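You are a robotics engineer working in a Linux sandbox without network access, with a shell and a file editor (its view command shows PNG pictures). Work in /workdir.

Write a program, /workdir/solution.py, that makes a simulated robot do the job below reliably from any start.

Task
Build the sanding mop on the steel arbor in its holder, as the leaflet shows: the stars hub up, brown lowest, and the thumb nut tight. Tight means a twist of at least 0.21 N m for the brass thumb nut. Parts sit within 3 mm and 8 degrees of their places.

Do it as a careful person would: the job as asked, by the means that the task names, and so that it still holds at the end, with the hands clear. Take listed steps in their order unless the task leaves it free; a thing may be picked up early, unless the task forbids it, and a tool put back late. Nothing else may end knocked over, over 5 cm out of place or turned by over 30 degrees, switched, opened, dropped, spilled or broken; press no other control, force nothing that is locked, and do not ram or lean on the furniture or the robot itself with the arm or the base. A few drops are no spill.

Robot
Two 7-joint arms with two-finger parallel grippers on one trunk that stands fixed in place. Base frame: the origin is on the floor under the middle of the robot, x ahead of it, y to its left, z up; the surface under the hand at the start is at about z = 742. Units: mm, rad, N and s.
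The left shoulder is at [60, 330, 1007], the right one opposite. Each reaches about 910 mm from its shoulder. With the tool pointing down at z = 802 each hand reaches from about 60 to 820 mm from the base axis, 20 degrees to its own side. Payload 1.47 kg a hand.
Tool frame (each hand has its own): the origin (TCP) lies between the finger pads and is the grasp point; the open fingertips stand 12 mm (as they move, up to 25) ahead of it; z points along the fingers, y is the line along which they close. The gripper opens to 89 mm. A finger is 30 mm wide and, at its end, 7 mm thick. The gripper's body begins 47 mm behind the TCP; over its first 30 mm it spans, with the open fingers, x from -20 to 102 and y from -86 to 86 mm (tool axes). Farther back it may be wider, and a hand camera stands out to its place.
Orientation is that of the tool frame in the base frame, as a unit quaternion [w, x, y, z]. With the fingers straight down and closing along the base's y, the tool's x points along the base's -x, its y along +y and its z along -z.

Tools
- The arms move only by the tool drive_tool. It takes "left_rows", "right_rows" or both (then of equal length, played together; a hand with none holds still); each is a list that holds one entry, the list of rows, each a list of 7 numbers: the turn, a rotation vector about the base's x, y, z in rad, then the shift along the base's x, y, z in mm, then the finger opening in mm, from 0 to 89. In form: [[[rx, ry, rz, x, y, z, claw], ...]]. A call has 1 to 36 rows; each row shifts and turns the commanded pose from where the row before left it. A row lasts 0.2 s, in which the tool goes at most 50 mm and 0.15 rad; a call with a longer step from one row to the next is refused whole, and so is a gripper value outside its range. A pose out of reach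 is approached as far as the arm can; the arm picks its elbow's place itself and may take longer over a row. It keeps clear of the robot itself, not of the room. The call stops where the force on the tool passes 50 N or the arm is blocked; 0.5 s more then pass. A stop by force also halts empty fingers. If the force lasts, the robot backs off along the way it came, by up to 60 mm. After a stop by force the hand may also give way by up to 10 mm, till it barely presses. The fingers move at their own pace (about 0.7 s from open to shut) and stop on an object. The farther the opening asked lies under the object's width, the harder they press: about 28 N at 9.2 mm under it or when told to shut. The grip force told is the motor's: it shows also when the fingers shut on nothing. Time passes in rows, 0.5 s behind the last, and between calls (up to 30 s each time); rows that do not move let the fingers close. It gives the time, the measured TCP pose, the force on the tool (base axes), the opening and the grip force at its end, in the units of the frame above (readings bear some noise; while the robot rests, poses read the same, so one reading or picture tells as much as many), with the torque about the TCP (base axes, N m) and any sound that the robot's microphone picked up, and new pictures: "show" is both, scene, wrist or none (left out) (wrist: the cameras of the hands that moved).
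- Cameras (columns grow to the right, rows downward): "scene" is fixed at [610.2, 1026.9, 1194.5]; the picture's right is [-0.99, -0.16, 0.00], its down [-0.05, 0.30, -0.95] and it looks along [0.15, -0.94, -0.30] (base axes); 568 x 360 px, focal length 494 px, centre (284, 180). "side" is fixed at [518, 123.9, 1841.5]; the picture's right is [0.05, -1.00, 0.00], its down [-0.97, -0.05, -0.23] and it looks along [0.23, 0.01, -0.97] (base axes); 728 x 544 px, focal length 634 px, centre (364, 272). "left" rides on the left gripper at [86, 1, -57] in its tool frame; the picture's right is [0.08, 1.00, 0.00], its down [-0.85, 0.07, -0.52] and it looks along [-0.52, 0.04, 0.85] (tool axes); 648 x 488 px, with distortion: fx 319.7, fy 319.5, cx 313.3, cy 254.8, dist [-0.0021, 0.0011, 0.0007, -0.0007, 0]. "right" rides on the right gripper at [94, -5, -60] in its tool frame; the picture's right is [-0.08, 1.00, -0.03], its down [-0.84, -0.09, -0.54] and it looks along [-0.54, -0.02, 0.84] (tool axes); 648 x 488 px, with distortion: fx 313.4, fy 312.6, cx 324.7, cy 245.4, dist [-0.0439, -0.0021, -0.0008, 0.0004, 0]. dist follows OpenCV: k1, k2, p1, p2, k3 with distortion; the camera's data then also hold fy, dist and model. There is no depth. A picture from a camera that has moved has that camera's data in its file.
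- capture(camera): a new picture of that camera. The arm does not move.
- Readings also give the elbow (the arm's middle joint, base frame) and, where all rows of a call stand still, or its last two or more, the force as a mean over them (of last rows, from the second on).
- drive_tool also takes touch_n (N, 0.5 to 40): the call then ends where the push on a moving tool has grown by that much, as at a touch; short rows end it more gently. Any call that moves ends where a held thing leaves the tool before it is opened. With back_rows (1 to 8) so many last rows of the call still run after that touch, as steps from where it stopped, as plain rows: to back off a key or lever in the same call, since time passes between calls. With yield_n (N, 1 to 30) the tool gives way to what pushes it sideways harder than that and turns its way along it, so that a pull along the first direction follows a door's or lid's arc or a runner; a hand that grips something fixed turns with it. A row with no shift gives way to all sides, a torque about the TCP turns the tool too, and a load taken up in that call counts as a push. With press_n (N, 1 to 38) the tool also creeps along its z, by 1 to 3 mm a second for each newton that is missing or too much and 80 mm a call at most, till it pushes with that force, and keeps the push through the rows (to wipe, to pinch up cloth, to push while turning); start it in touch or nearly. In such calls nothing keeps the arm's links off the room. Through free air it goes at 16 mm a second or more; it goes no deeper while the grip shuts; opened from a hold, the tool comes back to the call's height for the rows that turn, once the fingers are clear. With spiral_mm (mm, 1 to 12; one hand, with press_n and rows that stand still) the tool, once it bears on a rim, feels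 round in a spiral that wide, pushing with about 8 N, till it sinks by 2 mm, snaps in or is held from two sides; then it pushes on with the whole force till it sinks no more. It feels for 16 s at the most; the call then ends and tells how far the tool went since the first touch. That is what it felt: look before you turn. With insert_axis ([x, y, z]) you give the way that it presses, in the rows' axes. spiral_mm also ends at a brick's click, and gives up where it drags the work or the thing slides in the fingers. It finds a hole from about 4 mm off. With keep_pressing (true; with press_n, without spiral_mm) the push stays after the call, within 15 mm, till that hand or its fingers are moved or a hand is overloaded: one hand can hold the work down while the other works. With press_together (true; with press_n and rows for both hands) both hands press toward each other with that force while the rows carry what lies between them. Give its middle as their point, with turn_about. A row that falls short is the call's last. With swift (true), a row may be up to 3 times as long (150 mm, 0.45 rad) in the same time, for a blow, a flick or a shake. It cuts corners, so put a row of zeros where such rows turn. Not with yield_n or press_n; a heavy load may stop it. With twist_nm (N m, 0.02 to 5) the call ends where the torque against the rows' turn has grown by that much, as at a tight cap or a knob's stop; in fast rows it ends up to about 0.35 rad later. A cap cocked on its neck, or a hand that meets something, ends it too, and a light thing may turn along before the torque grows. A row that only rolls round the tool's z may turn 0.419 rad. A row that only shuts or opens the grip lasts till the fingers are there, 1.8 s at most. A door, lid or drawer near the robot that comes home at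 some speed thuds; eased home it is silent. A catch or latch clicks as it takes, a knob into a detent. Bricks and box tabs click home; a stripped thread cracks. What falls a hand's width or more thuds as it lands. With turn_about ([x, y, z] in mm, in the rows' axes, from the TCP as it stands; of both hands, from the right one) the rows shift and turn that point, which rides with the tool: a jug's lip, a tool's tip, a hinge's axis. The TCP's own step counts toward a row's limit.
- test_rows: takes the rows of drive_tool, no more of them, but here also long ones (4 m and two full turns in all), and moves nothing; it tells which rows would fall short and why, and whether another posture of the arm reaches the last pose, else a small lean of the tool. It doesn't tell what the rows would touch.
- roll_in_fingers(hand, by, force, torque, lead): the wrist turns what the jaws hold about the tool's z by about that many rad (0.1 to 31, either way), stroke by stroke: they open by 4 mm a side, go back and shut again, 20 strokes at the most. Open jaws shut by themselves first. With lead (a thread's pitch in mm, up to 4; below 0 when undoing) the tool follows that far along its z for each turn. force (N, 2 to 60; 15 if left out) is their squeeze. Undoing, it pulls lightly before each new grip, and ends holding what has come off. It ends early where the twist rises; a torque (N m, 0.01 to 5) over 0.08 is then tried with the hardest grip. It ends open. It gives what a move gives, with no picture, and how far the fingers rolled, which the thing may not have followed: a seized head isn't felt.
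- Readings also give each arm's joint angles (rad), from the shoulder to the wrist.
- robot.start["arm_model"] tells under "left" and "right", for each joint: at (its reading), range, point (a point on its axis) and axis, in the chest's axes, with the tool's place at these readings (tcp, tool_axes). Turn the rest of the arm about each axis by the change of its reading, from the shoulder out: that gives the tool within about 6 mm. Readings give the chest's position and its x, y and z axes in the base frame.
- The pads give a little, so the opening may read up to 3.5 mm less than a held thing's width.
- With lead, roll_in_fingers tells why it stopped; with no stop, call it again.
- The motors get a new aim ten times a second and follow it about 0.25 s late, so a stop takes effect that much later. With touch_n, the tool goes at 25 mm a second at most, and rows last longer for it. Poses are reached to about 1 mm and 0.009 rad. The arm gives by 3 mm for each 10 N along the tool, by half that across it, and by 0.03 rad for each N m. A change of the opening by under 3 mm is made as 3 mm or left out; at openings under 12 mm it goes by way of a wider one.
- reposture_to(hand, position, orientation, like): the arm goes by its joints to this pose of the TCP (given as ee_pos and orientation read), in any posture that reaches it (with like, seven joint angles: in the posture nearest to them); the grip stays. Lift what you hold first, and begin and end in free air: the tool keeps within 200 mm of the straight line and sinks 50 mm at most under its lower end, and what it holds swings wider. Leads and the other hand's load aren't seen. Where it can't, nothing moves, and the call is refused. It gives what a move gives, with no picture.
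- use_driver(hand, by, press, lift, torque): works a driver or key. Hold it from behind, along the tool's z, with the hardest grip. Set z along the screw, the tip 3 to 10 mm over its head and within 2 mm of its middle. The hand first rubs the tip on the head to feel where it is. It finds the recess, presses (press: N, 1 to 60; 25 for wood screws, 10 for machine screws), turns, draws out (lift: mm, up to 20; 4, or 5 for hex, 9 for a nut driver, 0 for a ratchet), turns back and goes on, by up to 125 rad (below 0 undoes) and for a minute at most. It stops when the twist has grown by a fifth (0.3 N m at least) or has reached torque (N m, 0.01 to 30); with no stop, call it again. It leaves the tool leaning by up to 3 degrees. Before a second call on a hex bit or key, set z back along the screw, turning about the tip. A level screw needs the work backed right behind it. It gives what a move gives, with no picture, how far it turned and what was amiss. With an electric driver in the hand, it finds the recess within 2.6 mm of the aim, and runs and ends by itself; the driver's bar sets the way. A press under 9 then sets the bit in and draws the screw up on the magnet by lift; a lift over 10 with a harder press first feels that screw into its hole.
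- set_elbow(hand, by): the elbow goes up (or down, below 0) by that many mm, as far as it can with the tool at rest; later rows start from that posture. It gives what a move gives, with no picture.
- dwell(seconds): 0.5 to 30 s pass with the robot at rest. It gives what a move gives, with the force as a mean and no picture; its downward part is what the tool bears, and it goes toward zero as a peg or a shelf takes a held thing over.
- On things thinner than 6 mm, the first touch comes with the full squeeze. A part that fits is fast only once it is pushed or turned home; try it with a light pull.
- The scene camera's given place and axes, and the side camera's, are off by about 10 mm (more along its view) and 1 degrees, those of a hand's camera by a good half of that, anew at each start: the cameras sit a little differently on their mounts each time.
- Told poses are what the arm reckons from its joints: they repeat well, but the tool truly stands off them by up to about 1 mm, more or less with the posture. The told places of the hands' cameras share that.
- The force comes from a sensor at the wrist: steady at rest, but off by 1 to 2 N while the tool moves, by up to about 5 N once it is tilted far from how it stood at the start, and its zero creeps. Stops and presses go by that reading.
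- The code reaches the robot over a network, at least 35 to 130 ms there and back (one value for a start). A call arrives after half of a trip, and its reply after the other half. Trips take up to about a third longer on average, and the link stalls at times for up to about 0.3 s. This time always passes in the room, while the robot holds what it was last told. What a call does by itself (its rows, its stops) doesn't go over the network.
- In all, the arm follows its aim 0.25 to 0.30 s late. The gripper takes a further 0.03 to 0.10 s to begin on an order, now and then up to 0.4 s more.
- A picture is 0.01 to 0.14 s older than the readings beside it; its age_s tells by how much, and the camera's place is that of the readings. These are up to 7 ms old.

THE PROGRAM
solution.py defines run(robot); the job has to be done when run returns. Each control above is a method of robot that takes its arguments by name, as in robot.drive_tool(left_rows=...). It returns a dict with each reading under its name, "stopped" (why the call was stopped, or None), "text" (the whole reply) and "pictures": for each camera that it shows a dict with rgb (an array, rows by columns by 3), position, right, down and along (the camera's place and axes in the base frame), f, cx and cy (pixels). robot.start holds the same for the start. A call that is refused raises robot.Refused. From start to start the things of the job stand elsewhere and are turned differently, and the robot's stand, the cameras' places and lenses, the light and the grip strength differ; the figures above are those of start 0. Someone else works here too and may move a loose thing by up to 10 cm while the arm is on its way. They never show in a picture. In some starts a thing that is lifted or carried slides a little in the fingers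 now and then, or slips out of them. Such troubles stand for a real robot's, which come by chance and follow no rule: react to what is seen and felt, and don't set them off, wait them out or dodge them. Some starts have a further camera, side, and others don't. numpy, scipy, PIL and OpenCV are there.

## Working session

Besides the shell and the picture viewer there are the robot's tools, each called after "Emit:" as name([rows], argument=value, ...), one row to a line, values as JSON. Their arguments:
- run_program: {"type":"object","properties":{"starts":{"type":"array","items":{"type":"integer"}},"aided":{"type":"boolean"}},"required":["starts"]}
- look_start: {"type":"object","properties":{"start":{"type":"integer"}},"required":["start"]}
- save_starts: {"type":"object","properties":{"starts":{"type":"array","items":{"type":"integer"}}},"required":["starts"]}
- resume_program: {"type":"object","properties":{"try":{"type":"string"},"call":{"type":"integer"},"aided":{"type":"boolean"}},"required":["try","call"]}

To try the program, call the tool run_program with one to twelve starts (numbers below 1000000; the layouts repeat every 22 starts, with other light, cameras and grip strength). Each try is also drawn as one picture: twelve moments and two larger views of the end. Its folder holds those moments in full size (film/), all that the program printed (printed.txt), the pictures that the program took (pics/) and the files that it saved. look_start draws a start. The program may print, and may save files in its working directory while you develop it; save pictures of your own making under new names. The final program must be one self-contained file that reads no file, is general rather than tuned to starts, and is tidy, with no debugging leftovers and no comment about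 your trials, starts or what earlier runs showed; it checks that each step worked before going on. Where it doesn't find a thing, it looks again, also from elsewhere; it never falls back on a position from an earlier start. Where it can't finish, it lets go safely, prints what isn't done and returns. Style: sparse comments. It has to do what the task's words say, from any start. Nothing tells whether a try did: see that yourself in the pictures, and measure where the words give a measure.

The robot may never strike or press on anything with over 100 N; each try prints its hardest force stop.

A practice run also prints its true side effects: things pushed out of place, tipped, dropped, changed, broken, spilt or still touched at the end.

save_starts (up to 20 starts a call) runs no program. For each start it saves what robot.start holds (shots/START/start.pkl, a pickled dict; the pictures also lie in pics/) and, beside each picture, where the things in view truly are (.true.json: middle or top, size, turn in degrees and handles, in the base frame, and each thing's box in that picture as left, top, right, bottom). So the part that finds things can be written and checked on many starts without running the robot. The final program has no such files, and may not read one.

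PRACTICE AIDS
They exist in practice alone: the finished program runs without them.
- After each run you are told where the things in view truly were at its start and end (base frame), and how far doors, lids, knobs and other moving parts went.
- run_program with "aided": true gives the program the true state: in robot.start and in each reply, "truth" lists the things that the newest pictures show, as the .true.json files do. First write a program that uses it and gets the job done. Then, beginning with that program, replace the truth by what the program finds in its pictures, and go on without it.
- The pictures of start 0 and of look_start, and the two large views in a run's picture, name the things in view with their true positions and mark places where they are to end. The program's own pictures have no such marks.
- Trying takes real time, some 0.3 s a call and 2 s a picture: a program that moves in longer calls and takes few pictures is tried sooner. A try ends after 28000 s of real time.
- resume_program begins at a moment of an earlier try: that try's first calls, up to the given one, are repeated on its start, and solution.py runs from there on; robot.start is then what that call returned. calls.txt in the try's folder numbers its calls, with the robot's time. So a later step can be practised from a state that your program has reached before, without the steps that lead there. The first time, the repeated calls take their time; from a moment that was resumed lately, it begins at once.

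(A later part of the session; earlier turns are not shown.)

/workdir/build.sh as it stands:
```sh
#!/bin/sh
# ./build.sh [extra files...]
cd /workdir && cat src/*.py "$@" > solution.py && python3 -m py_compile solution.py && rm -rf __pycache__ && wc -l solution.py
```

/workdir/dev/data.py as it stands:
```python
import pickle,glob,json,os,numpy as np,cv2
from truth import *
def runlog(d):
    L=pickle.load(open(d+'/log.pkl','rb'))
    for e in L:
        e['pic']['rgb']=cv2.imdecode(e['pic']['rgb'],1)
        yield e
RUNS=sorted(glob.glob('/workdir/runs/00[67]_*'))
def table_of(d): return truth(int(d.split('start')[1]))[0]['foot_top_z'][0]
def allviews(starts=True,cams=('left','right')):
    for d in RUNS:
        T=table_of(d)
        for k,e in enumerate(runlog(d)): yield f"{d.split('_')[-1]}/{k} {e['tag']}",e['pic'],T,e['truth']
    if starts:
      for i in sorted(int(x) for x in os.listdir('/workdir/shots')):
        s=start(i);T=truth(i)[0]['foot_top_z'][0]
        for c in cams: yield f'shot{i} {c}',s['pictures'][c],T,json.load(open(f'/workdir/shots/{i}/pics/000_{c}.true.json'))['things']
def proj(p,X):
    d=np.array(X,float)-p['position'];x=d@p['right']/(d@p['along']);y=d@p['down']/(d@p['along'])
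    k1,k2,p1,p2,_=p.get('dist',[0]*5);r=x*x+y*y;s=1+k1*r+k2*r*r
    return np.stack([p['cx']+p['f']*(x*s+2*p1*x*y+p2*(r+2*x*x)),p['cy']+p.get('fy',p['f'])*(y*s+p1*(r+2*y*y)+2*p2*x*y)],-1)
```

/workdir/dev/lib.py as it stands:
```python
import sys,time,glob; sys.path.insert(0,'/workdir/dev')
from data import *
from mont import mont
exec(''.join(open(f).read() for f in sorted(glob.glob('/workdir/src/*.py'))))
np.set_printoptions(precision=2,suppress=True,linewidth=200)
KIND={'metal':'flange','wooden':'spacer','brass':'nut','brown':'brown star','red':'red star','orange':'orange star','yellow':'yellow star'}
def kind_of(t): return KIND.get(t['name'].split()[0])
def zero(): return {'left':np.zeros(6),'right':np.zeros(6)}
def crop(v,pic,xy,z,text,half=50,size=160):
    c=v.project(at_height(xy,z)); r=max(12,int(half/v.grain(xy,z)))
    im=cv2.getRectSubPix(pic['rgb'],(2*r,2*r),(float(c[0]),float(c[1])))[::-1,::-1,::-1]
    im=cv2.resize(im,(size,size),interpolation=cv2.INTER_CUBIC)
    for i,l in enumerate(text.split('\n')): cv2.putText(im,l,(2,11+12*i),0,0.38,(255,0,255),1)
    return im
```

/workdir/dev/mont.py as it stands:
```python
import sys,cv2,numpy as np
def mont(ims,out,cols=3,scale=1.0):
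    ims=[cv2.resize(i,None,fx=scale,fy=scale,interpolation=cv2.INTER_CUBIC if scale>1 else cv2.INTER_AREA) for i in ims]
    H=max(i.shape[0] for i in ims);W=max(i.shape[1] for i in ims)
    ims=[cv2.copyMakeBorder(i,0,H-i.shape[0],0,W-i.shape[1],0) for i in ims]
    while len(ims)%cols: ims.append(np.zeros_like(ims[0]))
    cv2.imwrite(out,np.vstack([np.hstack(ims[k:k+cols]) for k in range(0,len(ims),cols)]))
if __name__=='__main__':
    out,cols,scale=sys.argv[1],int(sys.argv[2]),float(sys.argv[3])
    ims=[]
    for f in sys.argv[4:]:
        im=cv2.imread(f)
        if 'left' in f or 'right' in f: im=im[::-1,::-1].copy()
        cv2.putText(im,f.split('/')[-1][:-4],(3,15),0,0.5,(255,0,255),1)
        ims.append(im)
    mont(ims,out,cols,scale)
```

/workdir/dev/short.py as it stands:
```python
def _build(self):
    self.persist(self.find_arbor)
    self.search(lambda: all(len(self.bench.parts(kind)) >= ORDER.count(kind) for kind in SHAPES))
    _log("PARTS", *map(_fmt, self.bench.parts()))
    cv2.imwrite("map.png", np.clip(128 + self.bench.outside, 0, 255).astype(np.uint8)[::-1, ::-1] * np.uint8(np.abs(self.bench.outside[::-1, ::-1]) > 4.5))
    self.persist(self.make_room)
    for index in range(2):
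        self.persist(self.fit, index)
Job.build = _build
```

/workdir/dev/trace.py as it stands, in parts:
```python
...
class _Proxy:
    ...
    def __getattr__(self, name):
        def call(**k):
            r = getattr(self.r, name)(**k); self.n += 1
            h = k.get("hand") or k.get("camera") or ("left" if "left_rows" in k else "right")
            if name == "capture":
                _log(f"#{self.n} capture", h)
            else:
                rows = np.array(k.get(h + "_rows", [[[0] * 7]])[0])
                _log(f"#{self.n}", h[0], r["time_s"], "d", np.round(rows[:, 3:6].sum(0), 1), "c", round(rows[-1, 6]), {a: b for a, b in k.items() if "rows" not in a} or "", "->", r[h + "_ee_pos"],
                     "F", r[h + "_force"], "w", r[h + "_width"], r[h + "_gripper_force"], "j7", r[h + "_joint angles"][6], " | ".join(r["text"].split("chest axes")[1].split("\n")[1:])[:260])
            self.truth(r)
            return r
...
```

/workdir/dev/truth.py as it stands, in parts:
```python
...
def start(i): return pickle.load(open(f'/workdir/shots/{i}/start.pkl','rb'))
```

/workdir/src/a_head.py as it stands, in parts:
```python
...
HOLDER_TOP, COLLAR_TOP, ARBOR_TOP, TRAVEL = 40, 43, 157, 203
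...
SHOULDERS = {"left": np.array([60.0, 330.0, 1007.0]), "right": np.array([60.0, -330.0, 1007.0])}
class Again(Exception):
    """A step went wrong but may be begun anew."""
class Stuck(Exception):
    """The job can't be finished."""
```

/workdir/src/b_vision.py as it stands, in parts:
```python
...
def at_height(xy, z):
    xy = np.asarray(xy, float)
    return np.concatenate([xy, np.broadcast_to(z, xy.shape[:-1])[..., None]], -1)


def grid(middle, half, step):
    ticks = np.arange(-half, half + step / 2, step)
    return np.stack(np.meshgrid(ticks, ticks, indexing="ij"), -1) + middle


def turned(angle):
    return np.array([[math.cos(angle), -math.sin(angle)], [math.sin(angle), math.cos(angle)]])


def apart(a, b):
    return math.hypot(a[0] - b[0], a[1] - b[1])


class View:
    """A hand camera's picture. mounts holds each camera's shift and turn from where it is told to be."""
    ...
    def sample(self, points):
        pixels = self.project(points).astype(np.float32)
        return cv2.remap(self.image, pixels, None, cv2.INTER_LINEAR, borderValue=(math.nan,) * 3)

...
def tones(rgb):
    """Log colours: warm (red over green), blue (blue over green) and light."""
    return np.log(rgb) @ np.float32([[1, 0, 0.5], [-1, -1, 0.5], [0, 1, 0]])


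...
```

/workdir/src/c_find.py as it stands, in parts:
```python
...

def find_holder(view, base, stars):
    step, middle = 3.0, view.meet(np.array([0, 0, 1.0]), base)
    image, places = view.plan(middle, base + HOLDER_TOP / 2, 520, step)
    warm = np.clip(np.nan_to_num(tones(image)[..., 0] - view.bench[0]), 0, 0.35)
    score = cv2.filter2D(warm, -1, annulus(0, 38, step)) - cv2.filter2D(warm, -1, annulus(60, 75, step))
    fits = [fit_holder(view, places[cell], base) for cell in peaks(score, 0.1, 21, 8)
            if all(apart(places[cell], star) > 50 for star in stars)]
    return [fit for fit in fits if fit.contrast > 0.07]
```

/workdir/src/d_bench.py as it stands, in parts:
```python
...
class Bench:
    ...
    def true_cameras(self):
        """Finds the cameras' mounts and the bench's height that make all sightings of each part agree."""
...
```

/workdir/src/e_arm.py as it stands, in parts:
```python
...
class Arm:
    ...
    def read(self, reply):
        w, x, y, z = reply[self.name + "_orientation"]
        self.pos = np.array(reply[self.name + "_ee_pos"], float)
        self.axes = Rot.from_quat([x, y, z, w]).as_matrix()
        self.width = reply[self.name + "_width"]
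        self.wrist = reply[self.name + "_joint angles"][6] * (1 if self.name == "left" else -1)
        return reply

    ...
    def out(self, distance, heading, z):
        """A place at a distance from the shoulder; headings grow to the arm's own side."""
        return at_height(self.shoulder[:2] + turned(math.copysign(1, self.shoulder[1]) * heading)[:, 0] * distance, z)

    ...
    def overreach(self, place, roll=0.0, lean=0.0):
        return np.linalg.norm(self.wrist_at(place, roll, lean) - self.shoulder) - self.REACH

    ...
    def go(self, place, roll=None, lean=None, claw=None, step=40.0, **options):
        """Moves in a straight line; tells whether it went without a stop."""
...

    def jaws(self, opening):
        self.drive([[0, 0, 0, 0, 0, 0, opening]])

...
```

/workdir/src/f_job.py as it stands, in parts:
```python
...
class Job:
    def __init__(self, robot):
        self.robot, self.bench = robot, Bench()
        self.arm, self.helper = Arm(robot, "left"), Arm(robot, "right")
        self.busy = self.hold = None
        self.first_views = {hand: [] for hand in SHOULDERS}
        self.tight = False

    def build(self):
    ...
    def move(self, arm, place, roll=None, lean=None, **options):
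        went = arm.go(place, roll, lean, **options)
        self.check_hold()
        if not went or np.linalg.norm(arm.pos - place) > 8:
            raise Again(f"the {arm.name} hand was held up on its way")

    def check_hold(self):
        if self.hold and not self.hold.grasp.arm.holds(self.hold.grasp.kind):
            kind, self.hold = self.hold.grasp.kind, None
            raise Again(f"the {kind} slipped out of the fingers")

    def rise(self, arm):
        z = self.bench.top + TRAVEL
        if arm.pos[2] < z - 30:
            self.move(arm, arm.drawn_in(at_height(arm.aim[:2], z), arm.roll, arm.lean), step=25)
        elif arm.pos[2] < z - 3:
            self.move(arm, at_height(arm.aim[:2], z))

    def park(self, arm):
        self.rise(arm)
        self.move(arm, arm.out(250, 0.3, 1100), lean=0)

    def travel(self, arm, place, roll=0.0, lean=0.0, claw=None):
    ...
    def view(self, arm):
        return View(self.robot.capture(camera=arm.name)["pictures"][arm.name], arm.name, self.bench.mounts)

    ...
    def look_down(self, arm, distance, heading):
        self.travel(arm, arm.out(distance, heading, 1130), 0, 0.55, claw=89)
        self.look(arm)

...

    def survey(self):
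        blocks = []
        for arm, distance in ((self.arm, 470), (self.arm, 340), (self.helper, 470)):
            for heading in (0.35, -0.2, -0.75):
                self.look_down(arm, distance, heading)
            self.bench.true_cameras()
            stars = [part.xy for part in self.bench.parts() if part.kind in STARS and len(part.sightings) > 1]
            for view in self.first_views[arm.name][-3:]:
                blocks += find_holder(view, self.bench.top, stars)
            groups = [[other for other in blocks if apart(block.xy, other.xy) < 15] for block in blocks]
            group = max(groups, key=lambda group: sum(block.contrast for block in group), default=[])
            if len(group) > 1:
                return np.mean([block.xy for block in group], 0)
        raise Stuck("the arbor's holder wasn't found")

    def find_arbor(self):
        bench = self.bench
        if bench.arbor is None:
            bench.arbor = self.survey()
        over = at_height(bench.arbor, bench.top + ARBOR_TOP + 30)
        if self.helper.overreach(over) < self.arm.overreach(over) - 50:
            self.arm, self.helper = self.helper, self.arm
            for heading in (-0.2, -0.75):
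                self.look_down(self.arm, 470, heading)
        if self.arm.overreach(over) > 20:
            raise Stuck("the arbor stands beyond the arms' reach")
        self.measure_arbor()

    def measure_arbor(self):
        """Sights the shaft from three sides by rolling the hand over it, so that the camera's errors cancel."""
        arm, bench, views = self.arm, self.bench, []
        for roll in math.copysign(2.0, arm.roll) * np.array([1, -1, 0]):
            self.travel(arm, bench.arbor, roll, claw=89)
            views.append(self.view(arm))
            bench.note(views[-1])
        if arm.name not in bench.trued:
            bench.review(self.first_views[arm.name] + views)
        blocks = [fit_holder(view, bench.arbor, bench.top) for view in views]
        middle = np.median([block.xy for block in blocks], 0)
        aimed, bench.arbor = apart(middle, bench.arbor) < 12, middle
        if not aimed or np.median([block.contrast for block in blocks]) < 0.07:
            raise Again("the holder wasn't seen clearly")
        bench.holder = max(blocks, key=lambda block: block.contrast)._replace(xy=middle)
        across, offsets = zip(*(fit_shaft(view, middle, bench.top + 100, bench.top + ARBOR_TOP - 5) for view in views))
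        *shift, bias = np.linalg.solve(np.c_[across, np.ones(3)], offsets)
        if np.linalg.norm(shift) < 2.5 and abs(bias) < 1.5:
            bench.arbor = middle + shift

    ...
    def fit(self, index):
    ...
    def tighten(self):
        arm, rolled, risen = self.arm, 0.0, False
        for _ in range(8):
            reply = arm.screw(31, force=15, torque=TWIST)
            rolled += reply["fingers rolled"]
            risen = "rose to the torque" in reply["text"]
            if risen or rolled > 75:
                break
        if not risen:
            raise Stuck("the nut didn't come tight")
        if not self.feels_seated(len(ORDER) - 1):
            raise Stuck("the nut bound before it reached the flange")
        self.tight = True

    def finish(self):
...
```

```bash
cd /workdir && grep -v '  T ' runs/008_start1/log.txt | head -14 | cut -c1-420; grep -E 'pos|joint|elbow' -a <(python3 -c "
import pickle;print(pickle.load(open('shots/1/start.pkl','rb'))['text'])"); echo; grep -v -e '  T ' -e capture runs/008_start6/log.txt | cut -c1-190
```

```text
> survey (wall 0)
 > look_down left 470 0.35 (wall 0)
  #1 r 3.4 d [ -85.1 -327.1    8.8] c 89  -> [299.8, -402.8, 1100.3] F [0.2, -0.3, -0.2] w 88.8 0.0 j7 -2.142 
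  #2 l 7.2 d [ 48.2 206.7  38.1] c 89  -> [481.6, 404.6, 1115.0] F [0.1, 0.0, 0.2] w 88.8 0.0 j7 -0.997 stops so far: 1 | stopped in row 17 (left hand): the arm was blocked (upper arm on something outside); the commanded pose is now the measured one
  !! look_down Again the left hand was held up on its way
> survey (wall 3)
 > look_down left 470 0.35 (wall 3)
  #3 l 8.8 d [19.9 86.6 15. ] c 89  -> [485.3, 395.2, 1116.6] F [-0.1, -0.3, -0.1] w 88.8 0.0 j7 -0.976 hardest press of base, trunk or arm so far: 54 N | stops so far: 2 | stopped in row 2 (left hand): the arm was blocked (upper arm on something outside); the commanded pose is now the measured one
  !! look_down Again the left hand was held up on its way
> survey (wall 4)
 > look_down left 470 0.35 (wall 4)
  #4 l 10.5 d [16.2 96.  13.4] c 89  -> [497.1, 390.4, 1121.4] F [-0.1, 0.0, 0.4] w 88.8 0.0 j7 -0.979 hardest press of base, trunk or arm so far: 54 N | stops so far: 3 | stopped in row 2 (left hand): the arm was blocked (forearm on something outside); the commanded pose is now the measured one
  !! look_down Again the left hand was held up on its way
> survey (wall 5)
left_ee_pos: [453.3, 284.5, 1091.9]
left_joint angles: [1.639, -0.808, -0.988, 1.92, -0.658, 1.71, -2.414]
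left_elbow: [117.0, 517.8, 1230.1]
right_ee_pos: [383.9, -76.8, 1091.2]
right_joint angles: [0.75, -0.225, -0.075, 1.922, -0.017, 1.445, -2.461]
right_elbow: [52.0, -343.1, 1303.9]
chest position: [0.1, -0.0, 1006.9]

> survey (wall 0)
 > look_down left 470 0.35 (wall 0)
  #1 r 3.2 d [-164.1 -416.1   13.5] c 89  -> [298.6, -403.8, 1098.8] F [0.3, 0.4, 0.3] w 88.9 0.1 j7 -2.222 
  #2 l 7.9 d [78.1 10.1 85. ] c 89  -> [501.6, 490.7, 1128.9] F [0.1, -0.2, -0.1] w 88.9 0.1 j7 -0.038 
  = note . -> {re[696, 263] or[539, 696] br[634, 578] sp[376, 473] nu[563, 340] sp[441, 473] sp[522, 527]} 
 > look_down left 470 -0.20 (wall 5)
  #4 l 10.5 d [  19.1 -254.4    0.4] c 89  -> [520.1, 236.8, 1129.7] F [0.4, 0.2, 0.2] w 88.9 0.1 j7 -0.129 
  = note . -> {re[702, 251] or[544, 690] br[640, 570] ye[360, 215] fl[687, 443] fl[513, 270] nu[568, 329] sp[527, 519] sp[380, 464] sp[445, 463]} 
 > look_down left 470 -0.75 (wall 7)
  #6 l 13.0 d [-116.5 -227.1    0.1] c 89  -> [404.0, 9.8, 1129.8] F [0.4, 0.3, 0.5] w 88.9 0.0 j7 -0.253 
  = note . -> {re[702, 242] ye[358, 205] fl[688, 435] nu[567, 321] sp[527, 512]} 
 = true_cameras -> None top 736.13 [ 1.28  3.55 -9.34 -0.16 11.27 -1.77  0.    0.    0.    0.    0.    0.  ] arbor None wood 0.00
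= survey -> [575.07 415.63] 
> measure_arbor (wall 10)
 #8 l 19.1 d [ 171.1  405.9 -190.8] c 89  -> [576.1, 416.5, 938.1] F [0.6, -0.6, 0.0] w 88.9 0.0 j7 2.129 
 = note . -> {re[698, 241] br[633, 567] ye[345, 203] fl[682, 437] sp[519, 515] nu[561, 322] fl[504, 260] sp[434, 459]} 
 #10 l 25.8 d [-0.4 -0.3  0.4] c 89  -> [575.6, 416.8, 938.4] F [0.1, 0.2, 0.2] w 88.9 0.2 j7 -1.599 
 = note . -> {or[545, 686] br[642, 566] nu[568, 321] fl[691, 436] sp[443, 457] sp[526, 514] sp[377, 458]} 
 #12 l 29.6 d [-0.2 -0.5  0.3] c 89  -> [576.1, 417.4, 938.6] F [-0.1, 0.0, 0.3] w 88.9 0.0 j7 0.197 
 = note . -> {re[703, 247] br[638, 573] or[541, 694] fl[687, 443] nu[565, 327] fl[509, 267] sp[523, 521] sp[439, 465] sp[372, 465]} 
 = true_cameras -> None top 729.57 [ 4.06 -0.26 -4.38 -5.03 13.63  6.36  0.    0.    0.    0.    0.    0.  ] arbor [575.07 415.63] wood -0.18
 = note . -> {re[702, 240] or[542, 691] br[639, 568] fl[688, 438] nu[564, 322] sp[438, 461] sp[371, 462] sp[523, 517] fl[507, 261]} 
 = note . -> {re[702, 241] or[542, 691] br[639, 568] ye[348, 206] fl[688, 438] fl[507, 262] nu[564, 322] sp[523, 517] sp[372, 463] sp[438, 461]} 
 = note . -> {re[701, 240] ye[348, 206] fl[687, 438] nu[564, 323]} 
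 = note . -> {re[702, 240] br[639, 568] ye[349, 207] fl[687, 438] sp[523, 517] nu[564, 323] fl[507, 262] sp[439, 461]} 
 = note . -> {or[542, 692] br[639, 569] nu[564, 323] fl[688, 438] sp[439, 461] sp[523, 517] sp[372, 462]} 
 = note . -> {re[702, 241] br[639, 568] or[543, 690] fl[687, 438] nu[564, 322] fl[507, 262] sp[523, 517] sp[438, 461] sp[371, 462]} 
 = true_cameras -> None top 729.53 [ 4.13 -0.42 -4.29 -5.43 13.4   6.42  0.    0.    0.    0.    0.    0.  ] arbor [575.07 415.63] wood 0.11
PARTS <red star [701.94 240.59] n5> <orange star [542.55 690.58] n4> <brown star [638.81 568.12] n5> <flange [687.41 437.82] n6> <nut [564.06 322.65] n6> <spacer [438.42 461.06] n5> <spacer 
> make_room (wall 23)
 > pick <nut [564.06 322.65] n6> G(left r-1.25 l0.00 room16.9) (wall 23)
  #14 l 35.0 d [-11.4 -93.7  -6.4] c 44  -> [564.5, 323.5, 931.9] F [-0.5, 0.1, -0.1] w 44.3 0.1 j7 -0.946 
  = note . -> {re[701, 241] or[542, 692] br[639, 568] ye[349, 206] fl[507, 262] fl[688, 438] nu[564, 323] sp[523, 518] sp[372, 463]} 
  #16 l 37.6 d [  -0.1   -0.4 -132.7] c 44  -> [564.8, 322.0, 799.3] F [0.3, 0.0, -0.2] w 44.3 0.1 j7 -0.764 
  = note . -> {nu[564, 322] fl[507, 261] fl[687, 437]} 
  = true_cameras -> None top 730.62 [ 4.35  1.32 -5.37 -1.88 12.91  6.57  0.    0.    0.    0.    0.    0.  ] arbor [577.79 411.97] wood 0.00
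  #18 l 40.5 d [ -0.4   0.  -41.8] c 44 {'touch_n': 5} -> [564.6, 322.6, 757.7] F [-0.1, 0.0, 0.4] w 44.3 0.1 j7 -0.717 
  #19 l 41.6 d [0. 0. 0.] c 20  -> [564.7, 322.9, 757.8] F [-0.1, 0.1, 0.3] w 28.8 22.5 j7 -0.717 
  = offset_in_hand nut 27.18 -> [ 0.25 -0.17] 
  #21 l 44.0 d [  0.    0.  175.9] c 20  -> [563.9, 322.2, 933.8] F [-0.4, 0.0, -0.6] w 28.8 23.1 j7 -0.932 
 > put_down (wall 34)
  #22 l 46.5 d [-106.4   -0.5   -0.1] c 20  -> [457.7, 321.4, 934.2] F [0.3, -0.1, -0.2] w 28.8 22.8 j7 0.297 
  = note . -> {ye[348, 206] fl[507, 262] sp[523, 517] sp[438, 461] sp[372, 462]} 
  #24 l 49.0 d [   0.     0.2 -148.2] c 20  -> [458.8, 321.4, 785.8] F [-0.3, 0.2, -0.6] w 28.8 23.0 j7 -0.312 
  #25 l 52.4 d [ -0.4   0.2 -30.1] c 20 {'touch_n': 4} -> [458.6, 321.3, 757.8] F [0.0, -0.2, 0.2] w 28.8 22.7 j7 -0.435 stopped in row 13 (left hand): the force on the tool changed by as mu
  #26 l 53.5 d [0. 0. 0.] c 44  -> [458.6, 321.4, 757.8] F [0.1, 0.0, 0.4] w 43.6 0.0 j7 -0.435 
  #27 l 55.8 d [  0.    0.  175.8] c 44  -> [458.2, 322.1, 934.4] F [0.2, -0.2, -0.1] w 43.6 0.0 j7 0.346 
  = note . -> {ye[348, 206] fl[506, 262] nu[458, 321] sp[523, 516] sp[438, 461] sp[371, 462]} 
> fit 0 (wall 46)
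 > take flange (wall 46)
  > pick <flange [687.55 437.68] n8> G(left r-2.50 l0.00 room14.2) (wall 46)
   #29 l 60.5 d [229.1 116.   -0.3] c 52  -> [687.7, 436.8, 933.3] F [0.0, -0.1, 0.0] w 51.5 0.0 j7 -2.089 
   = note . -> {or[543, 691] br[639, 568] fl[688, 437] sp[523, 517]} 
   #31 l 63.1 d [   0.     0.3 -132.9] c 52  -> [687.7, 437.1, 801.0] F [0.0, -0.2, 0.2] w 51.5 0.1 j7 -2.005 
   = note . -> {br[639, 567] fl[688, 437]} 
   = true_cameras -> None top 730.85 [ 4.33  1.62 -5.74 -1.32 13.01  6.68  0.    0.    0.    0.    0.    0.  ] arbor [577.79 411.97] wood -0.11
   #33 l 66.0 d [  0.   -0.2 -44.7] c 52 {'touch_n': 5} -> [687.8, 436.6, 755.5] F [0.1, 0.1, 0.3] w 51.5 0.1 j7 -1.993 
   #34 l 67.1 d [0. 0. 0.] c 28  -> [687.9, 436.6, 755.7] F [0.0, -0.1, 0.4] w 38.2 24.0 j7 -1.993 
   = offset_in_hand flange 24.85 -> [-0.66 -0.21] 
   #36 l 69.5 d [  0.    0.  178.1] c 28  -> [687.9, 437.3, 933.5] F [0.0, 0.3, -1.0] w 38.2 23.4 j7 -2.096 
 > thread 0 (wall 56)
  #37 l 73.8 d [-110.   -25.     0.1] c 28  -> [577.7, 412.5, 933.6] F [0.3, 0.2, -0.2] w 38.2 23.1 j7 0.25 
  = offset_in_hand flange 24.85 -> [-0.44 -0.41] 
  #39 l 75.2 d [  0.5  -0.1 -16. ] c 28 {'touch_n': 4} -> [578.4, 411.1, 918.4] F [-0.1, 0.1, 0.2] w 38.2 24.0 j7 0.276 
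  #40 l 78.4 d [ -0.1   0.4 -17.3] c 28 {'touch_n': 3} -> [578.9, 411.7, 901.2] F [0.2, 0.2, -0.1] w 38.2 23.9 j7 0.291 
  #41 l 81.9 d [  0.    0.  -55.1] c 28 {'touch_n': 6} -> [578.5, 411.7, 846.8] F [0.0, 0.0, 0.1] w 38.2 23.4 j7 0.365 
  #42 l 83.0 d [0. 0. 0.] c 52  -> [578.5, 412.0, 846.9] F [0.3, 0.1, 0.3] w 51.8 0.0 j7 0.365 
  #43 l 84.4 d [ 0.   0.  87.4] c 52  -> [578.8, 411.6, 934.5] F [0.2, 0.4, 0.1] w 51.8 0.1 j7 0.255 
 > sees_on_stack 0 (wall 69)
  #44 l 85.8 d [-0.8  0.2 -0.3] c 62  -> [577.8, 412.4, 934.2] F [0.2, 0.2, 0.1] w 61.9 0.0 j7 0.251 
 = sees_on_stack -> True 
> fit 1 (wall 70)
 > take brown star (wall 70)
  > pick <brown star [639.1  568.07] n8> G(left r0.50 l0.00 room42.0) (wall 70)
   #46 l 88.0 d [ 61.3 155.9  -0.1] c 41  -> [639.2, 568.4, 933.5] F [0.1, 0.2, 0.0] w 40.7 0.2 j7 0.742 
   = note . -> {re[702, 238] or[543, 691] br[639, 568] ye[346, 203] sp[523, 517] nu[458, 320]} 
   #48 l 90.6 d [   0.    -0.1 -132.9] c 41  -> [639.3, 567.9, 800.6] F [0.3, 0.0, 0.4] w 40.7 0.0 j7 0.82 
   = note . -> {br[639, 568]} 
   = true_cameras -> None top 731.08 [ 4.33  2.09 -6.03 -0.45 12.89  7.    0.    0.    0.    0.    0.    0.  ] arbor [577.79 411.97] wood -0.11
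   #50 l 93.5 d [ -0.3   0.  -40.2] c 41 {'touch_n': 5} -> [639.4, 568.6, 760.3] F [0.1, 0.3, -0.4] w 40.7 0.1 j7 0.826 
   #51 l 94.8 d [0. 0. 0.] c 17  -> [639.3, 568.5, 760.2] F [0.3, -0.2, 0.9] w 26.3 24.4 j7 0.826 
   = offset_in_hand brown star 29.12 -> [-0.38 -0.17] 
   #53 l 97.0 d [  0.    0.  173.7] c 17  -> [638.9, 567.3, 934.2] F [0.1, 0.3, -0.5] w 26.3 24.5 j7 0.742 
 > thread 1 (wall 80)
  #54 l 99.0 d [ -61.3 -156.    -0. ] c 17  -> [577.3, 412.4, 933.2] F [-0.2, 0.2, 0.6] w 26.3 24.3 j7 0.264 
  = offset_in_hand brown star 29.12 -> [-0.54 -0.25] 
  #56 l 100.2 d [  0.7  -0.1 -11.5] c 17 {'touch_n': 4} -> [578.3, 411.7, 921.9] F [-0.1, 0.1, -0.2] w 26.3 23.8 j7 0.269 
  #57 l 103.3 d [  0.    0.1 -16.9] c 17 {'touch_n': 3} -> [578.4, 412.2, 905.3] F [-0.1, 0.2, -0.1] w 26.3 24.5 j7 0.291 
  #58 l 107.0 d [  0.    0.  -59.2] c 17 {'touch_n': 6} -> [578.3, 412.1, 846.8] F [-0.1, 0.0, -0.3] w 26.3 24.0 j7 0.351 
  #59 l 108.0 d [0. 0. 0.] c 41  -> [578.2, 412.5, 846.7] F [0.2, -0.4, -0.1] w 40.7 0.0 j7 0.351 
  #60 l 109.5 d [ 0.   0.  87.6] c 41  -> [578.4, 412.3, 934.5] F [0.5, -0.1, 0.0] w 40.7 0.1 j7 0.251 
 > sees_on_stack 1 (wall 93)
  #61 l 110.9 d [-0.5 -0.3 -0.2] c 51  -> [578.7, 411.8, 935.0] F [-0.1, 0.0, 0.0] w 50.8 0.1 j7 0.26 
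 = sees_on_stack -> True 
> finish (wall 94)
 #63 l 113.5 d [-279.3   -8.   165.6] c 51  -> [299.8, 403.1, 1099.8] F [0.4, 0.2, 0.0] w 50.8 0.0 j7 -0.476 
END (wall 95)
```

View /workdir/runs/008_start1/film.png

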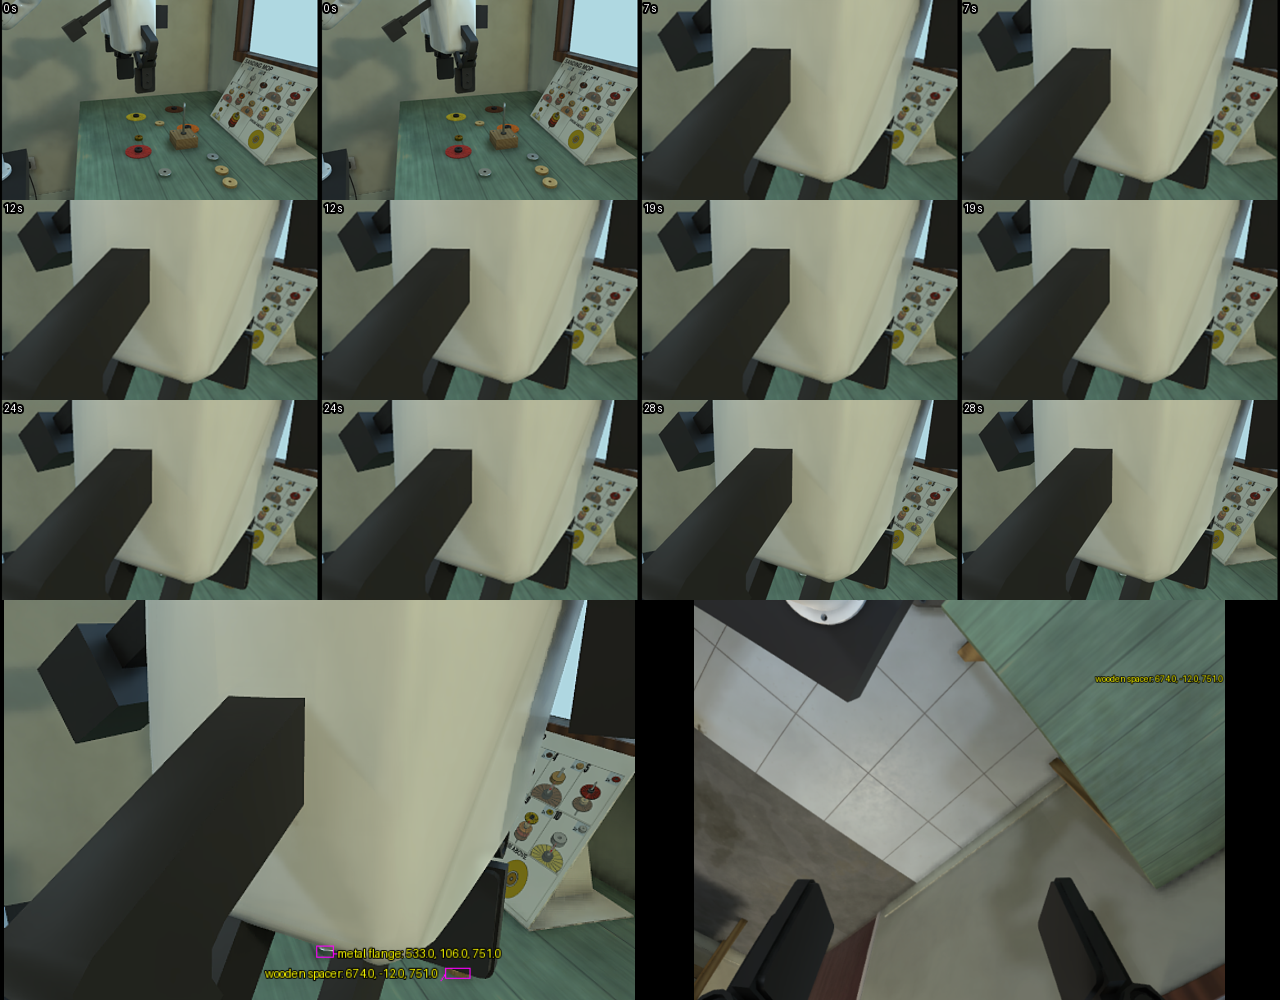

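```bash
cd /workdir && python3 dev/mont.py /tmp/m.png 2 0.9 shots/1/pics/000_{scene,side,left,right}.png; cat runs/008_start1/calls.txt | head -5; cd dev; python3 - <<'EOF'
from lib import *
for i in list(range(0,46)):
    s=start(i); print(i,np.round(s['left_ee_pos']).astype(int),np.round(s['left_elbow']).astype(int),np.round(s['left_joint angles'],1),'|',np.round(s['right_ee_pos']).astype(int),np.round(s['right_elbow']).astype(int)) if i<22 or i in(23,41,44,45) else 0
EOF
```

```text
1 3.4 s drive_tool
2 7.2 s drive_tool
3 8.8 s drive_tool
4 10.5 s drive_tool
5 12.3 s drive_tool
0 [ 415  205 1051] [  19  365 1300] [ 0.5 -0.4 -0.2  2.2 -0.1  1.3 -2.7] | [ 381  -89 1107] [  47 -349 1304]
1 [ 453  284 1092] [ 117  518 1230] [ 1.6 -0.8 -1.   1.9 -0.7  1.7 -2.4] | [ 384  -77 1091] [  52 -343 1304]
2 [ 412  491 1060] [  46  270 1298] [-1.  -0.4  0.4  2.1  0.2  1.4  2.6] | [ 386   60 1131] [ 134 -270 1289]
3 [ 355  534 1112] [  39  256 1294] [-1.1 -0.4  0.3  2.   0.1  1.5  2.4] | [ 385   68 1084] [ 118 -262 1291]
4 [ 410  216 1066] [  11  370 1298] [ 0.5 -0.4 -0.2  2.1 -0.1  1.4 -2.8] | [ 377 -108 1080] [  41 -371 1301]
5 [ 399  382 1081] [   2  232 1282] [-0.8 -0.5  0.5  2.1  0.2  1.5  2.7] | [ 389   45 1064] [ 109 -277 1296]
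6 [ 423  481 1045] [  49  276 1300] [-0.9 -0.3  0.5  2.1  0.1  1.3  2.6] | [ 463   12 1086] [ 144 -267 1286]
7 [ 405  224 1100] [   8  371 1297] [ 0.5 -0.4 -0.2  2.  -0.1  1.5 -2.8] | [ 372 -123 1076] [  38 -387 1298]
8 [ 393  486 1114] [  61  230 1287] [-1.3 -0.5  0.6  2.   0.3  1.6  2.4] | [ 392    4 1142] [  99 -291 1300]
9 [ 429  475 1061] [  57  267 1298] [-1.1 -0.3  0.6  2.1  0.2  1.4  2.6] | [ 448 -430 1151] [ 139 -569 1166]
10 [ 351  173 1100] [   6  416 1287] [ 0.9 -0.5 -0.3  2.1 -0.1  1.5 -2.5] | [ 435 -156 1069] [  88 -403 1294]
11 [ 333  207 1146] [ -20  412 1282] [ 0.7 -0.6 -0.2  2.  -0.1  1.7 -2.6] | [ 440 -142 1058] [  86 -380 1299]
12 [ 386  413 1127] [  10  236 1285] [-0.9 -0.5  0.4  2.   0.2  1.6  2.7] | [ 390   39 1102] [ 115 -283 1296]
13 [ 365  549 1127] [  41  283 1300] [-0.9 -0.3  0.2  1.9  0.1  1.6  2.4] | [ 462    8 1080] [ 142 -271 1287]
14 [ 360  494 1148] [  51  225 1285] [-1.2 -0.5  0.5  1.9  0.2  1.7  2.4] | [ 389   45 1086] [ 110 -276 1295]
15 [ 394  430 1111] [  26  230 1285] [-1.  -0.5  0.5  2.   0.2  1.6  2.6] | [ 391   24 1130] [ 106 -283 1297]
16 [ 401  427 1056] [  13  249 1290] [-0.8 -0.5  0.4  2.2  0.2  1.4  2.7] | [ 390   29 1127] [ 108 -280 1296]
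17 [ 382  426 1075] [   9  225 1281] [-0.9 -0.6  0.5  2.2  0.2  1.5  2.6] | [ 392    7 1139] [ 100 -290 1299]
18 [ 378  267 1067] [ -11  439 1275] [ 0.8 -0.6 -0.5  2.2 -0.3  1.5 -2.7] | [ 451 -104 1054] [  82 -318 1304]
19 [ 482  459 1095] [ 107  262 1293] [-1.6 -0.3  1.1  1.8  0.3  1.5  2.6] | [ 388  -55 1053] [  59 -328 1305]
20 [ 418  334 1093] [  17  461 1271] [ 1.  -0.6 -0.7  2.1 -0.4  1.6 -2.8] | [ 389  -49 1051] [  62 -324 1305]
21 [ 438  498 1128] [  84  274 1298] [-1.3 -0.3  0.8  1.8  0.2  1.6  2.5] | [ 389   42 1061] [ 107 -279 1296]
23 [ 391  247 1094] [ -10  383 1291] [ 0.5 -0.5 -0.2  2.1 -0.1  1.5 -2.8] | [ 450 -110 1038] [  79 -321 1304]
41 [ 463  415 1075] [  56  288 1302] [-0.8 -0.3  0.5  2.   0.1  1.4  2.8] | [ 498  -21 1033] [ 161 -283 1283]
44 [ 332  206 1143] [  16  461 1271] [ 1.1 -0.6 -0.4  2.  -0.2  1.7 -2.4] | [ 366 -139 1100] [  35 -403 1295]
45 [ 490  380 1124] [ 102  228 1284] [-1.5 -0.4  1.1  1.7  0.4  1.6  2.7] | [ 391  -27 1076] [  76 -314 1304]
```

View /tmp/m.png

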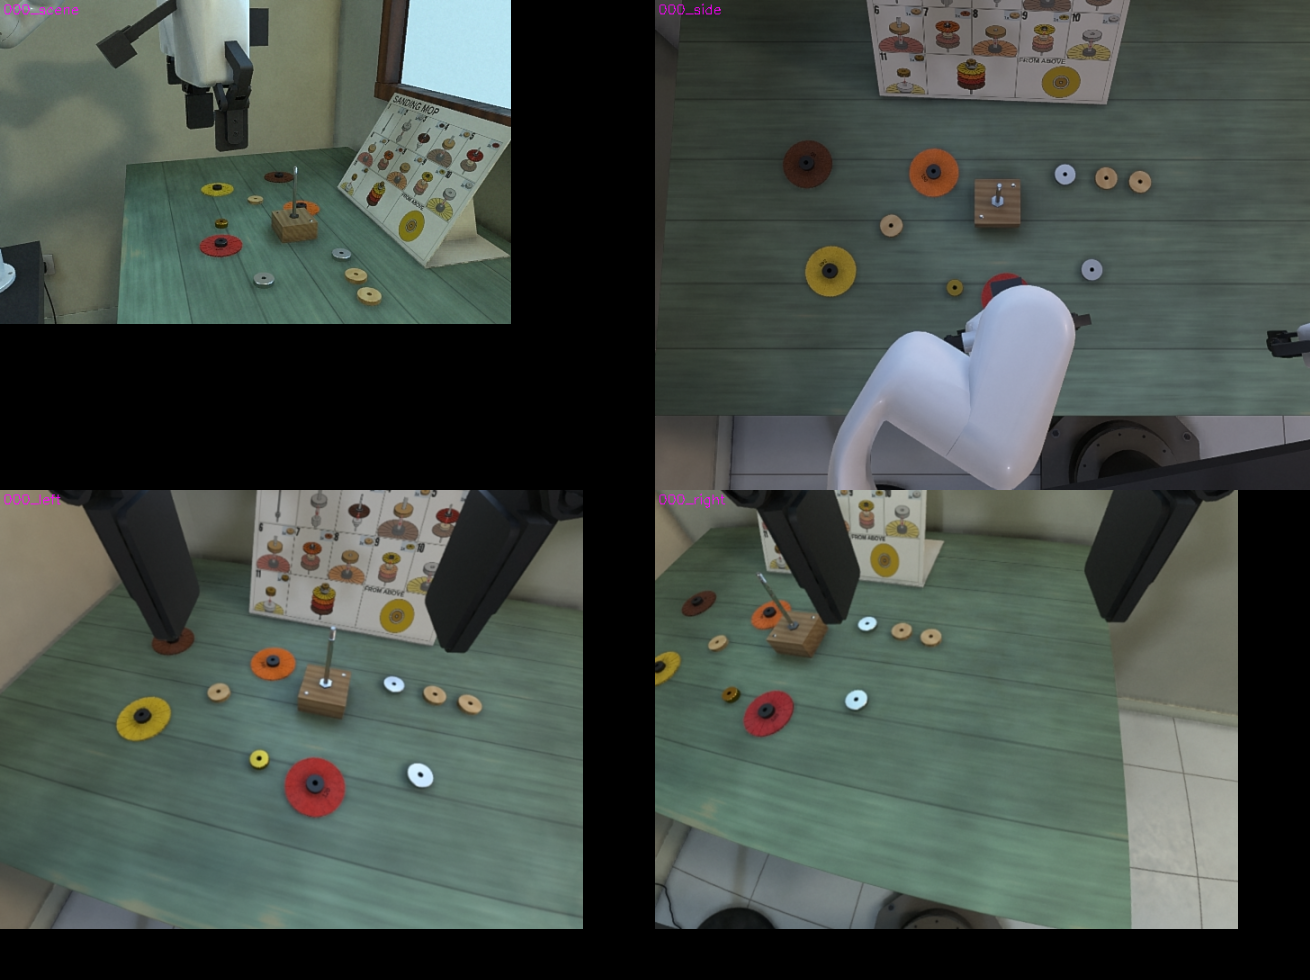

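```bash
cd /workdir && python3 - <<'EOF'
s=open('src/e_arm.py').read()
s=s.replace('''        self.width = reply[self.name + "_width"]
''','''        self.width, self.elbow = reply[self.name + "_width"], np.array(reply[self.name + "_elbow"], float)
''')
s=s.replace('''    def jaws(self''','''    def raise_elbow(self):
        """Keeps the elbow over the line from shoulder to hand, away from the walls."""
        if abs((self.elbow - self.shoulder)[:2] @ turned(self.heading(self.pos))[:, 1]) > 60:
            self.read(self.robot.set_elbow(hand=self.name, by=250))

    def jaws(self''')
open('src/e_arm.py','w').write(s)
s=open('src/f_job.py').read()
s=s.replace('''        self.rise(arm)
        self.move(arm, arm.out(250''','''        self.rise(arm)
        arm.raise_elbow()
        self.move(arm, arm.out(250''')
s=s.replace('''        self.rise(arm)
        place = at_height(place[:2], max(''','''        self.rise(arm)
        arm.raise_elbow()
        place = at_height(place[:2], max(''')
s=s.replace('''        went = arm.go(place, roll, lean, **options)
        self.check_hold()
        if not went or np.linalg.norm(arm.pos - place) > 8:
            raise Again(f"the {arm.name} hand was held up on its way")
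''','''        came = arm.aim
        went = arm.go(place, roll, lean, **options)
        self.check_hold()
        if not went or np.linalg.norm(arm.pos - place) > 8:
            back = came - arm.pos
            arm.go(arm.pos + back * min(1, 40 / (np.linalg.norm(back) + 1)), step=10)
            self.hold_ups += "touch_n" not in options
            raise (Again if self.hold_ups < 3 else Stuck)(f"the {arm.name} arm was held up on its way")
''')
s=s.replace("        self.tight = False\n","        self.hold_ups = 0\n").replace("        self.tight = True\n","")
a=s.index("    def survey(self):"); b=s.index("    def measure_arbor(self):")
s=s[:a]+'''    def survey(self):
        """Finds the holder from above and makes sure of it from either side."""
        bench = self.bench
        for arm, distance, heading in ((self.arm, 470, -0.2), (self.arm, 470, -0.7), (self.arm, 470, 0.25),
                                       (self.arm, 340, -0.3), (self.arm, 620, -0.3), (self.helper, 470, -0.2)):
            guess = max(self.look_for_holder(arm, distance, heading), key=lambda block: block.contrast, default=None)
            if guess:
                heading = arm.heading(guess.xy) * np.sign(arm.shoulder[1])
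                blocks = [block for aside in (0.4, -0.4)
                          for block in self.look_for_holder(arm, 470, np.clip(heading, -0.45, 0.1) + aside)
                          if apart(block.xy, guess.xy) < 30]
                if blocks:
                    return blocks[-1].xy
        raise Stuck("the arbor's holder wasn't found")

    def look_for_holder(self, arm, distance, heading):
        self.look_down(arm, distance, heading)
        self.bench.true_cameras()
        return find_holder(self.first_views[arm.name][-1], self.bench.top)

    def find_arbor(self):
        bench = self.bench
        if bench.arbor is None:
            bench.arbor = self.survey()
        over = at_height(bench.arbor, bench.top + ARBOR_TOP + 30)
        if self.helper.overreach(over) < self.arm.overreach(over) - 50:
            self.arm, self.helper = self.helper, self.arm
            for heading in (-0.2, -0.7):
                self.look_down(self.arm, 470, heading)
        if self.arm.overreach(over) > 20:
            raise Stuck("the arbor stands beyond the arms' reach")
        self.measure_arbor()

'''+s[b:]
open('src/f_job.py','w').write(s)
s=open('src/c_find.py').read()
s=s.replace("def find_holder(view, base, stars):","def find_holder(view, base):").replace('''21, 8)
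            if all(apart(places[cell], star) > 50 for star in stars)]
    return [fit for fit in fits if fit.contrast > 0.07]''','''21, 8)]
    return [fit for fit in fits if fit.contrast > 0.07 and is_wooden(view, fit, base)]''')
s=s.replace('''def find_holder(''','''def is_wooden(view, block, base):
    """Tells the holder from a star by its even, pale top."""
    top = tones(view.sample(at_height(block.xy + grid(0, 32, 4) @ turned(block.yaw).T, base + HOLDER_TOP)))
    warm, blue, light = np.median(np.nan_to_num(top - view.bench), (0, 1))
    return 0.15 < warm < 0.6 and blue > -0.5 and light > -0.15


def find_holder(''')
open('src/c_find.py','w').write(s)
s=open('dev/trace.py').read()
s=s.replace('''"j7", r[h + "_joint angles"][6],''','''"j7 %.1f" % r[h + "_joint angles"][6], "el", round(float((np.array(r[h + "_elbow"]) - SHOULDERS[h])[:2] @ turned(math.atan2(*(r[h + "_ee_pos"] - SHOULDERS[h])[1::-1]))[:, 1])),''')
open('dev/trace.py','w').write(s)
EOF
./build.sh dev/trace.py dev/short.py; cd dev; cat > t_hold.py <<'EOF'
from lib import *
import lib
R={}
def iw(view,block,base):
    top = tones(view.sample(at_height(block.xy + grid(0, 32, 4) @ turned(block.yaw).T, base + HOLDER_TOP)))
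    t=min(tr,key=lambda t:apart(t['centre'],block.xy)); k=t['name'].split()[0] if apart(t['centre'],block.xy)<45 else 'other'
    R.setdefault(k,[]).append([block.contrast,*np.median(np.nan_to_num(top - view.bench), (0, 1))]); return True
lib.is_wooden=iw; n=0
for name,p,T,tr in allviews(cams=('left',)):
    if ('survey' in name or 'shot' in name) and any('arbor' in t['name'] for t in tr):
        find_holder(View(p,'left',zero()),742); n+=1
print(n)
for k in R: print(k,len(R[k])); print(np.percentile(R[k],[0,5,50,95,100],axis=0).T)
EOF
python3 t_hold.py
```

```text
1045 solution.py
66
brown 7
[[ 0.08  0.09  0.14  0.15  0.15]
 [ 0.51  0.51  0.57  0.68  0.69]
 [-0.31 -0.26 -0.15 -0.06 -0.04]
 [-0.48 -0.44 -0.31 -0.24 -0.24]]
red 8
[[ 0.08  0.08  0.15  0.17  0.17]
 [ 1.08  1.09  1.19  1.31  1.33]
 [-0.42 -0.35 -0.03  0.17  0.19]
 [-0.31 -0.3  -0.14 -0.02 -0.02]]
steel 63
[[ 0.07  0.08  0.13  0.21  0.27]
 [ 0.28  0.29  0.37  0.46  0.5 ]
 [-0.23 -0.23 -0.09  0.02  0.07]
 [-0.01  0.    0.18  0.33  0.38]]
orange 10
[[ 0.14  0.15  0.16  0.17  0.17]
 [ 0.68  0.69  0.83  0.92  0.95]
 [-1.27 -1.06 -0.61 -0.43 -0.42]
 [ 0.11  0.12  0.29  0.38  0.39]]
yellow 7
[[ 0.07  0.08  0.09  0.11  0.12]
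 [ 0.24  0.24  0.3   0.35  0.36]
 [-1.35 -1.23 -0.94 -0.7  -0.65]
 [ 0.39  0.42  0.58  0.7   0.72]]
```

```bash
cd /workdir && sed -i 's/fit.contrast > 0.07 and/fit.contrast > 0.05 and/' src/c_find.py && ./build.sh dev/trace.py dev/short.py
```

```text
1045 solution.py
```

Emit:
run_program(starts=[1,11], aided=true)

```text
start 1: the program ran to its end; ended at 131 s after 80 calls; force stops 0; side effects: none; picture: runs/009_start1/film.png
truly, at the start (base frame, mm): metal flange middle [533.0, 106.0, 751.0], turned -158.0 degrees; brown sanding star middle [814.0, 578.0, 753.0], turned 49.0 degrees; wooden spacer middle [674.0, 444.0, 751.0], turned -54.0 degrees; red sanding star middle [510.0, 263.0, 753.0], turned -32.0 degrees; wooden spacer middle [674.0, -12.0, 751.0], turned -126.0 degrees; orange sanding star middle [758.0, 353.0, 753.0], turned -159.0 degrees; wooden spacer middle [692.0, 47.0, 751.0], turned 0.0 degrees; yellow sanding star middle [612.0, 563.0, 753.0], turned 123.0 degrees; metal flange middle [711.0, 119.0, 751.0], turned 26.0 degrees; brass thumb nut middle [544.0, 351.0, 752.0], turned 10.0 degrees; steel arbor middle [677.0, 251.0, 827.0], turned -100.0 degrees
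truly, at the end (base frame, mm): metal flange middle [533.0, 106.0, 751.0], turned -158.0 degrees; brown sanding star middle [677.0, 251.0, 806.0], turned 67.0 degrees; wooden spacer middle [674.0, 444.0, 751.0], turned -54.0 degrees; red sanding star middle [510.0, 263.0, 753.0], turned -32.0 degrees; wooden spacer middle [674.0, -12.0, 751.0], turned -126.0 degrees; orange sanding star middle [758.0, 353.0, 753.0], turned -159.0 degrees; wooden spacer middle [692.0, 47.0, 751.0], turned 0.0 degrees; yellow sanding star middle [612.0, 563.0, 753.0], turned 123.0 degrees; metal flange middle [677.0, 250.0, 794.0], turned 73.0 degrees; brass thumb nut middle [544.0, 351.0, 752.0], turned 10.0 degrees
The mop is built and its nut is tight.

start 11: the program ran to its end; ended at 107 s after 63 calls; force stops 0; side effects: none; picture: runs/009_start11/film.png
truly, at the start (base frame, mm): metal flange middle [709.0, 151.0, 744.0], turned -39.0 degrees; brown sanding star middle [659.0, -231.0, 745.0], turned -22.0 degrees; wooden spacer middle [678.0, -28.0, 743.0], turned 107.0 degrees; red sanding star middle [691.0, 260.0, 745.0], turned 79.0 degrees; wooden spacer middle [559.0, 191.0, 743.0], turned 111.0 degrees; orange sanding star middle [400.0, 258.0, 745.0], turned -33.0 degrees; wooden spacer middle [477.0, 92.0, 743.0], turned -42.0 degrees; yellow sanding star middle [550.0, -93.0, 745.0], turned -100.0 degrees; metal flange middle [656.0, 164.0, 744.0], turned -56.0 degrees; brass thumb nut middle [670.0, -94.0, 745.0], turned 2.0 degrees; steel arbor middle [582.0, 46.0, 820.0], turned -90.0 degrees
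truly, at the end (base frame, mm): metal flange middle [709.0, 151.0, 744.0], turned -39.0 degrees; brown sanding star middle [582.0, 46.0, 798.0], turned -14.0 degrees; wooden spacer middle [678.0, -28.0, 743.0], turned 107.0 degrees; red sanding star middle [691.0, 260.0, 745.0], turned 79.0 degrees; wooden spacer middle [559.0, 191.0, 743.0], turned 111.0 degrees; orange sanding star middle [400.0, 258.0, 745.0], turned -33.0 degrees; wooden spacer middle [477.0, 92.0, 743.0], turned -42.0 degrees; yellow sanding star middle [550.0, -93.0, 745.0], turned -100.0 degrees; metal flange middle [582.0, 46.0, 787.0], turned -105.0 degrees; brass thumb nut middle [670.0, -94.0, 745.0], turned 2.0 degrees
The mop is built and its nut is tight.
```

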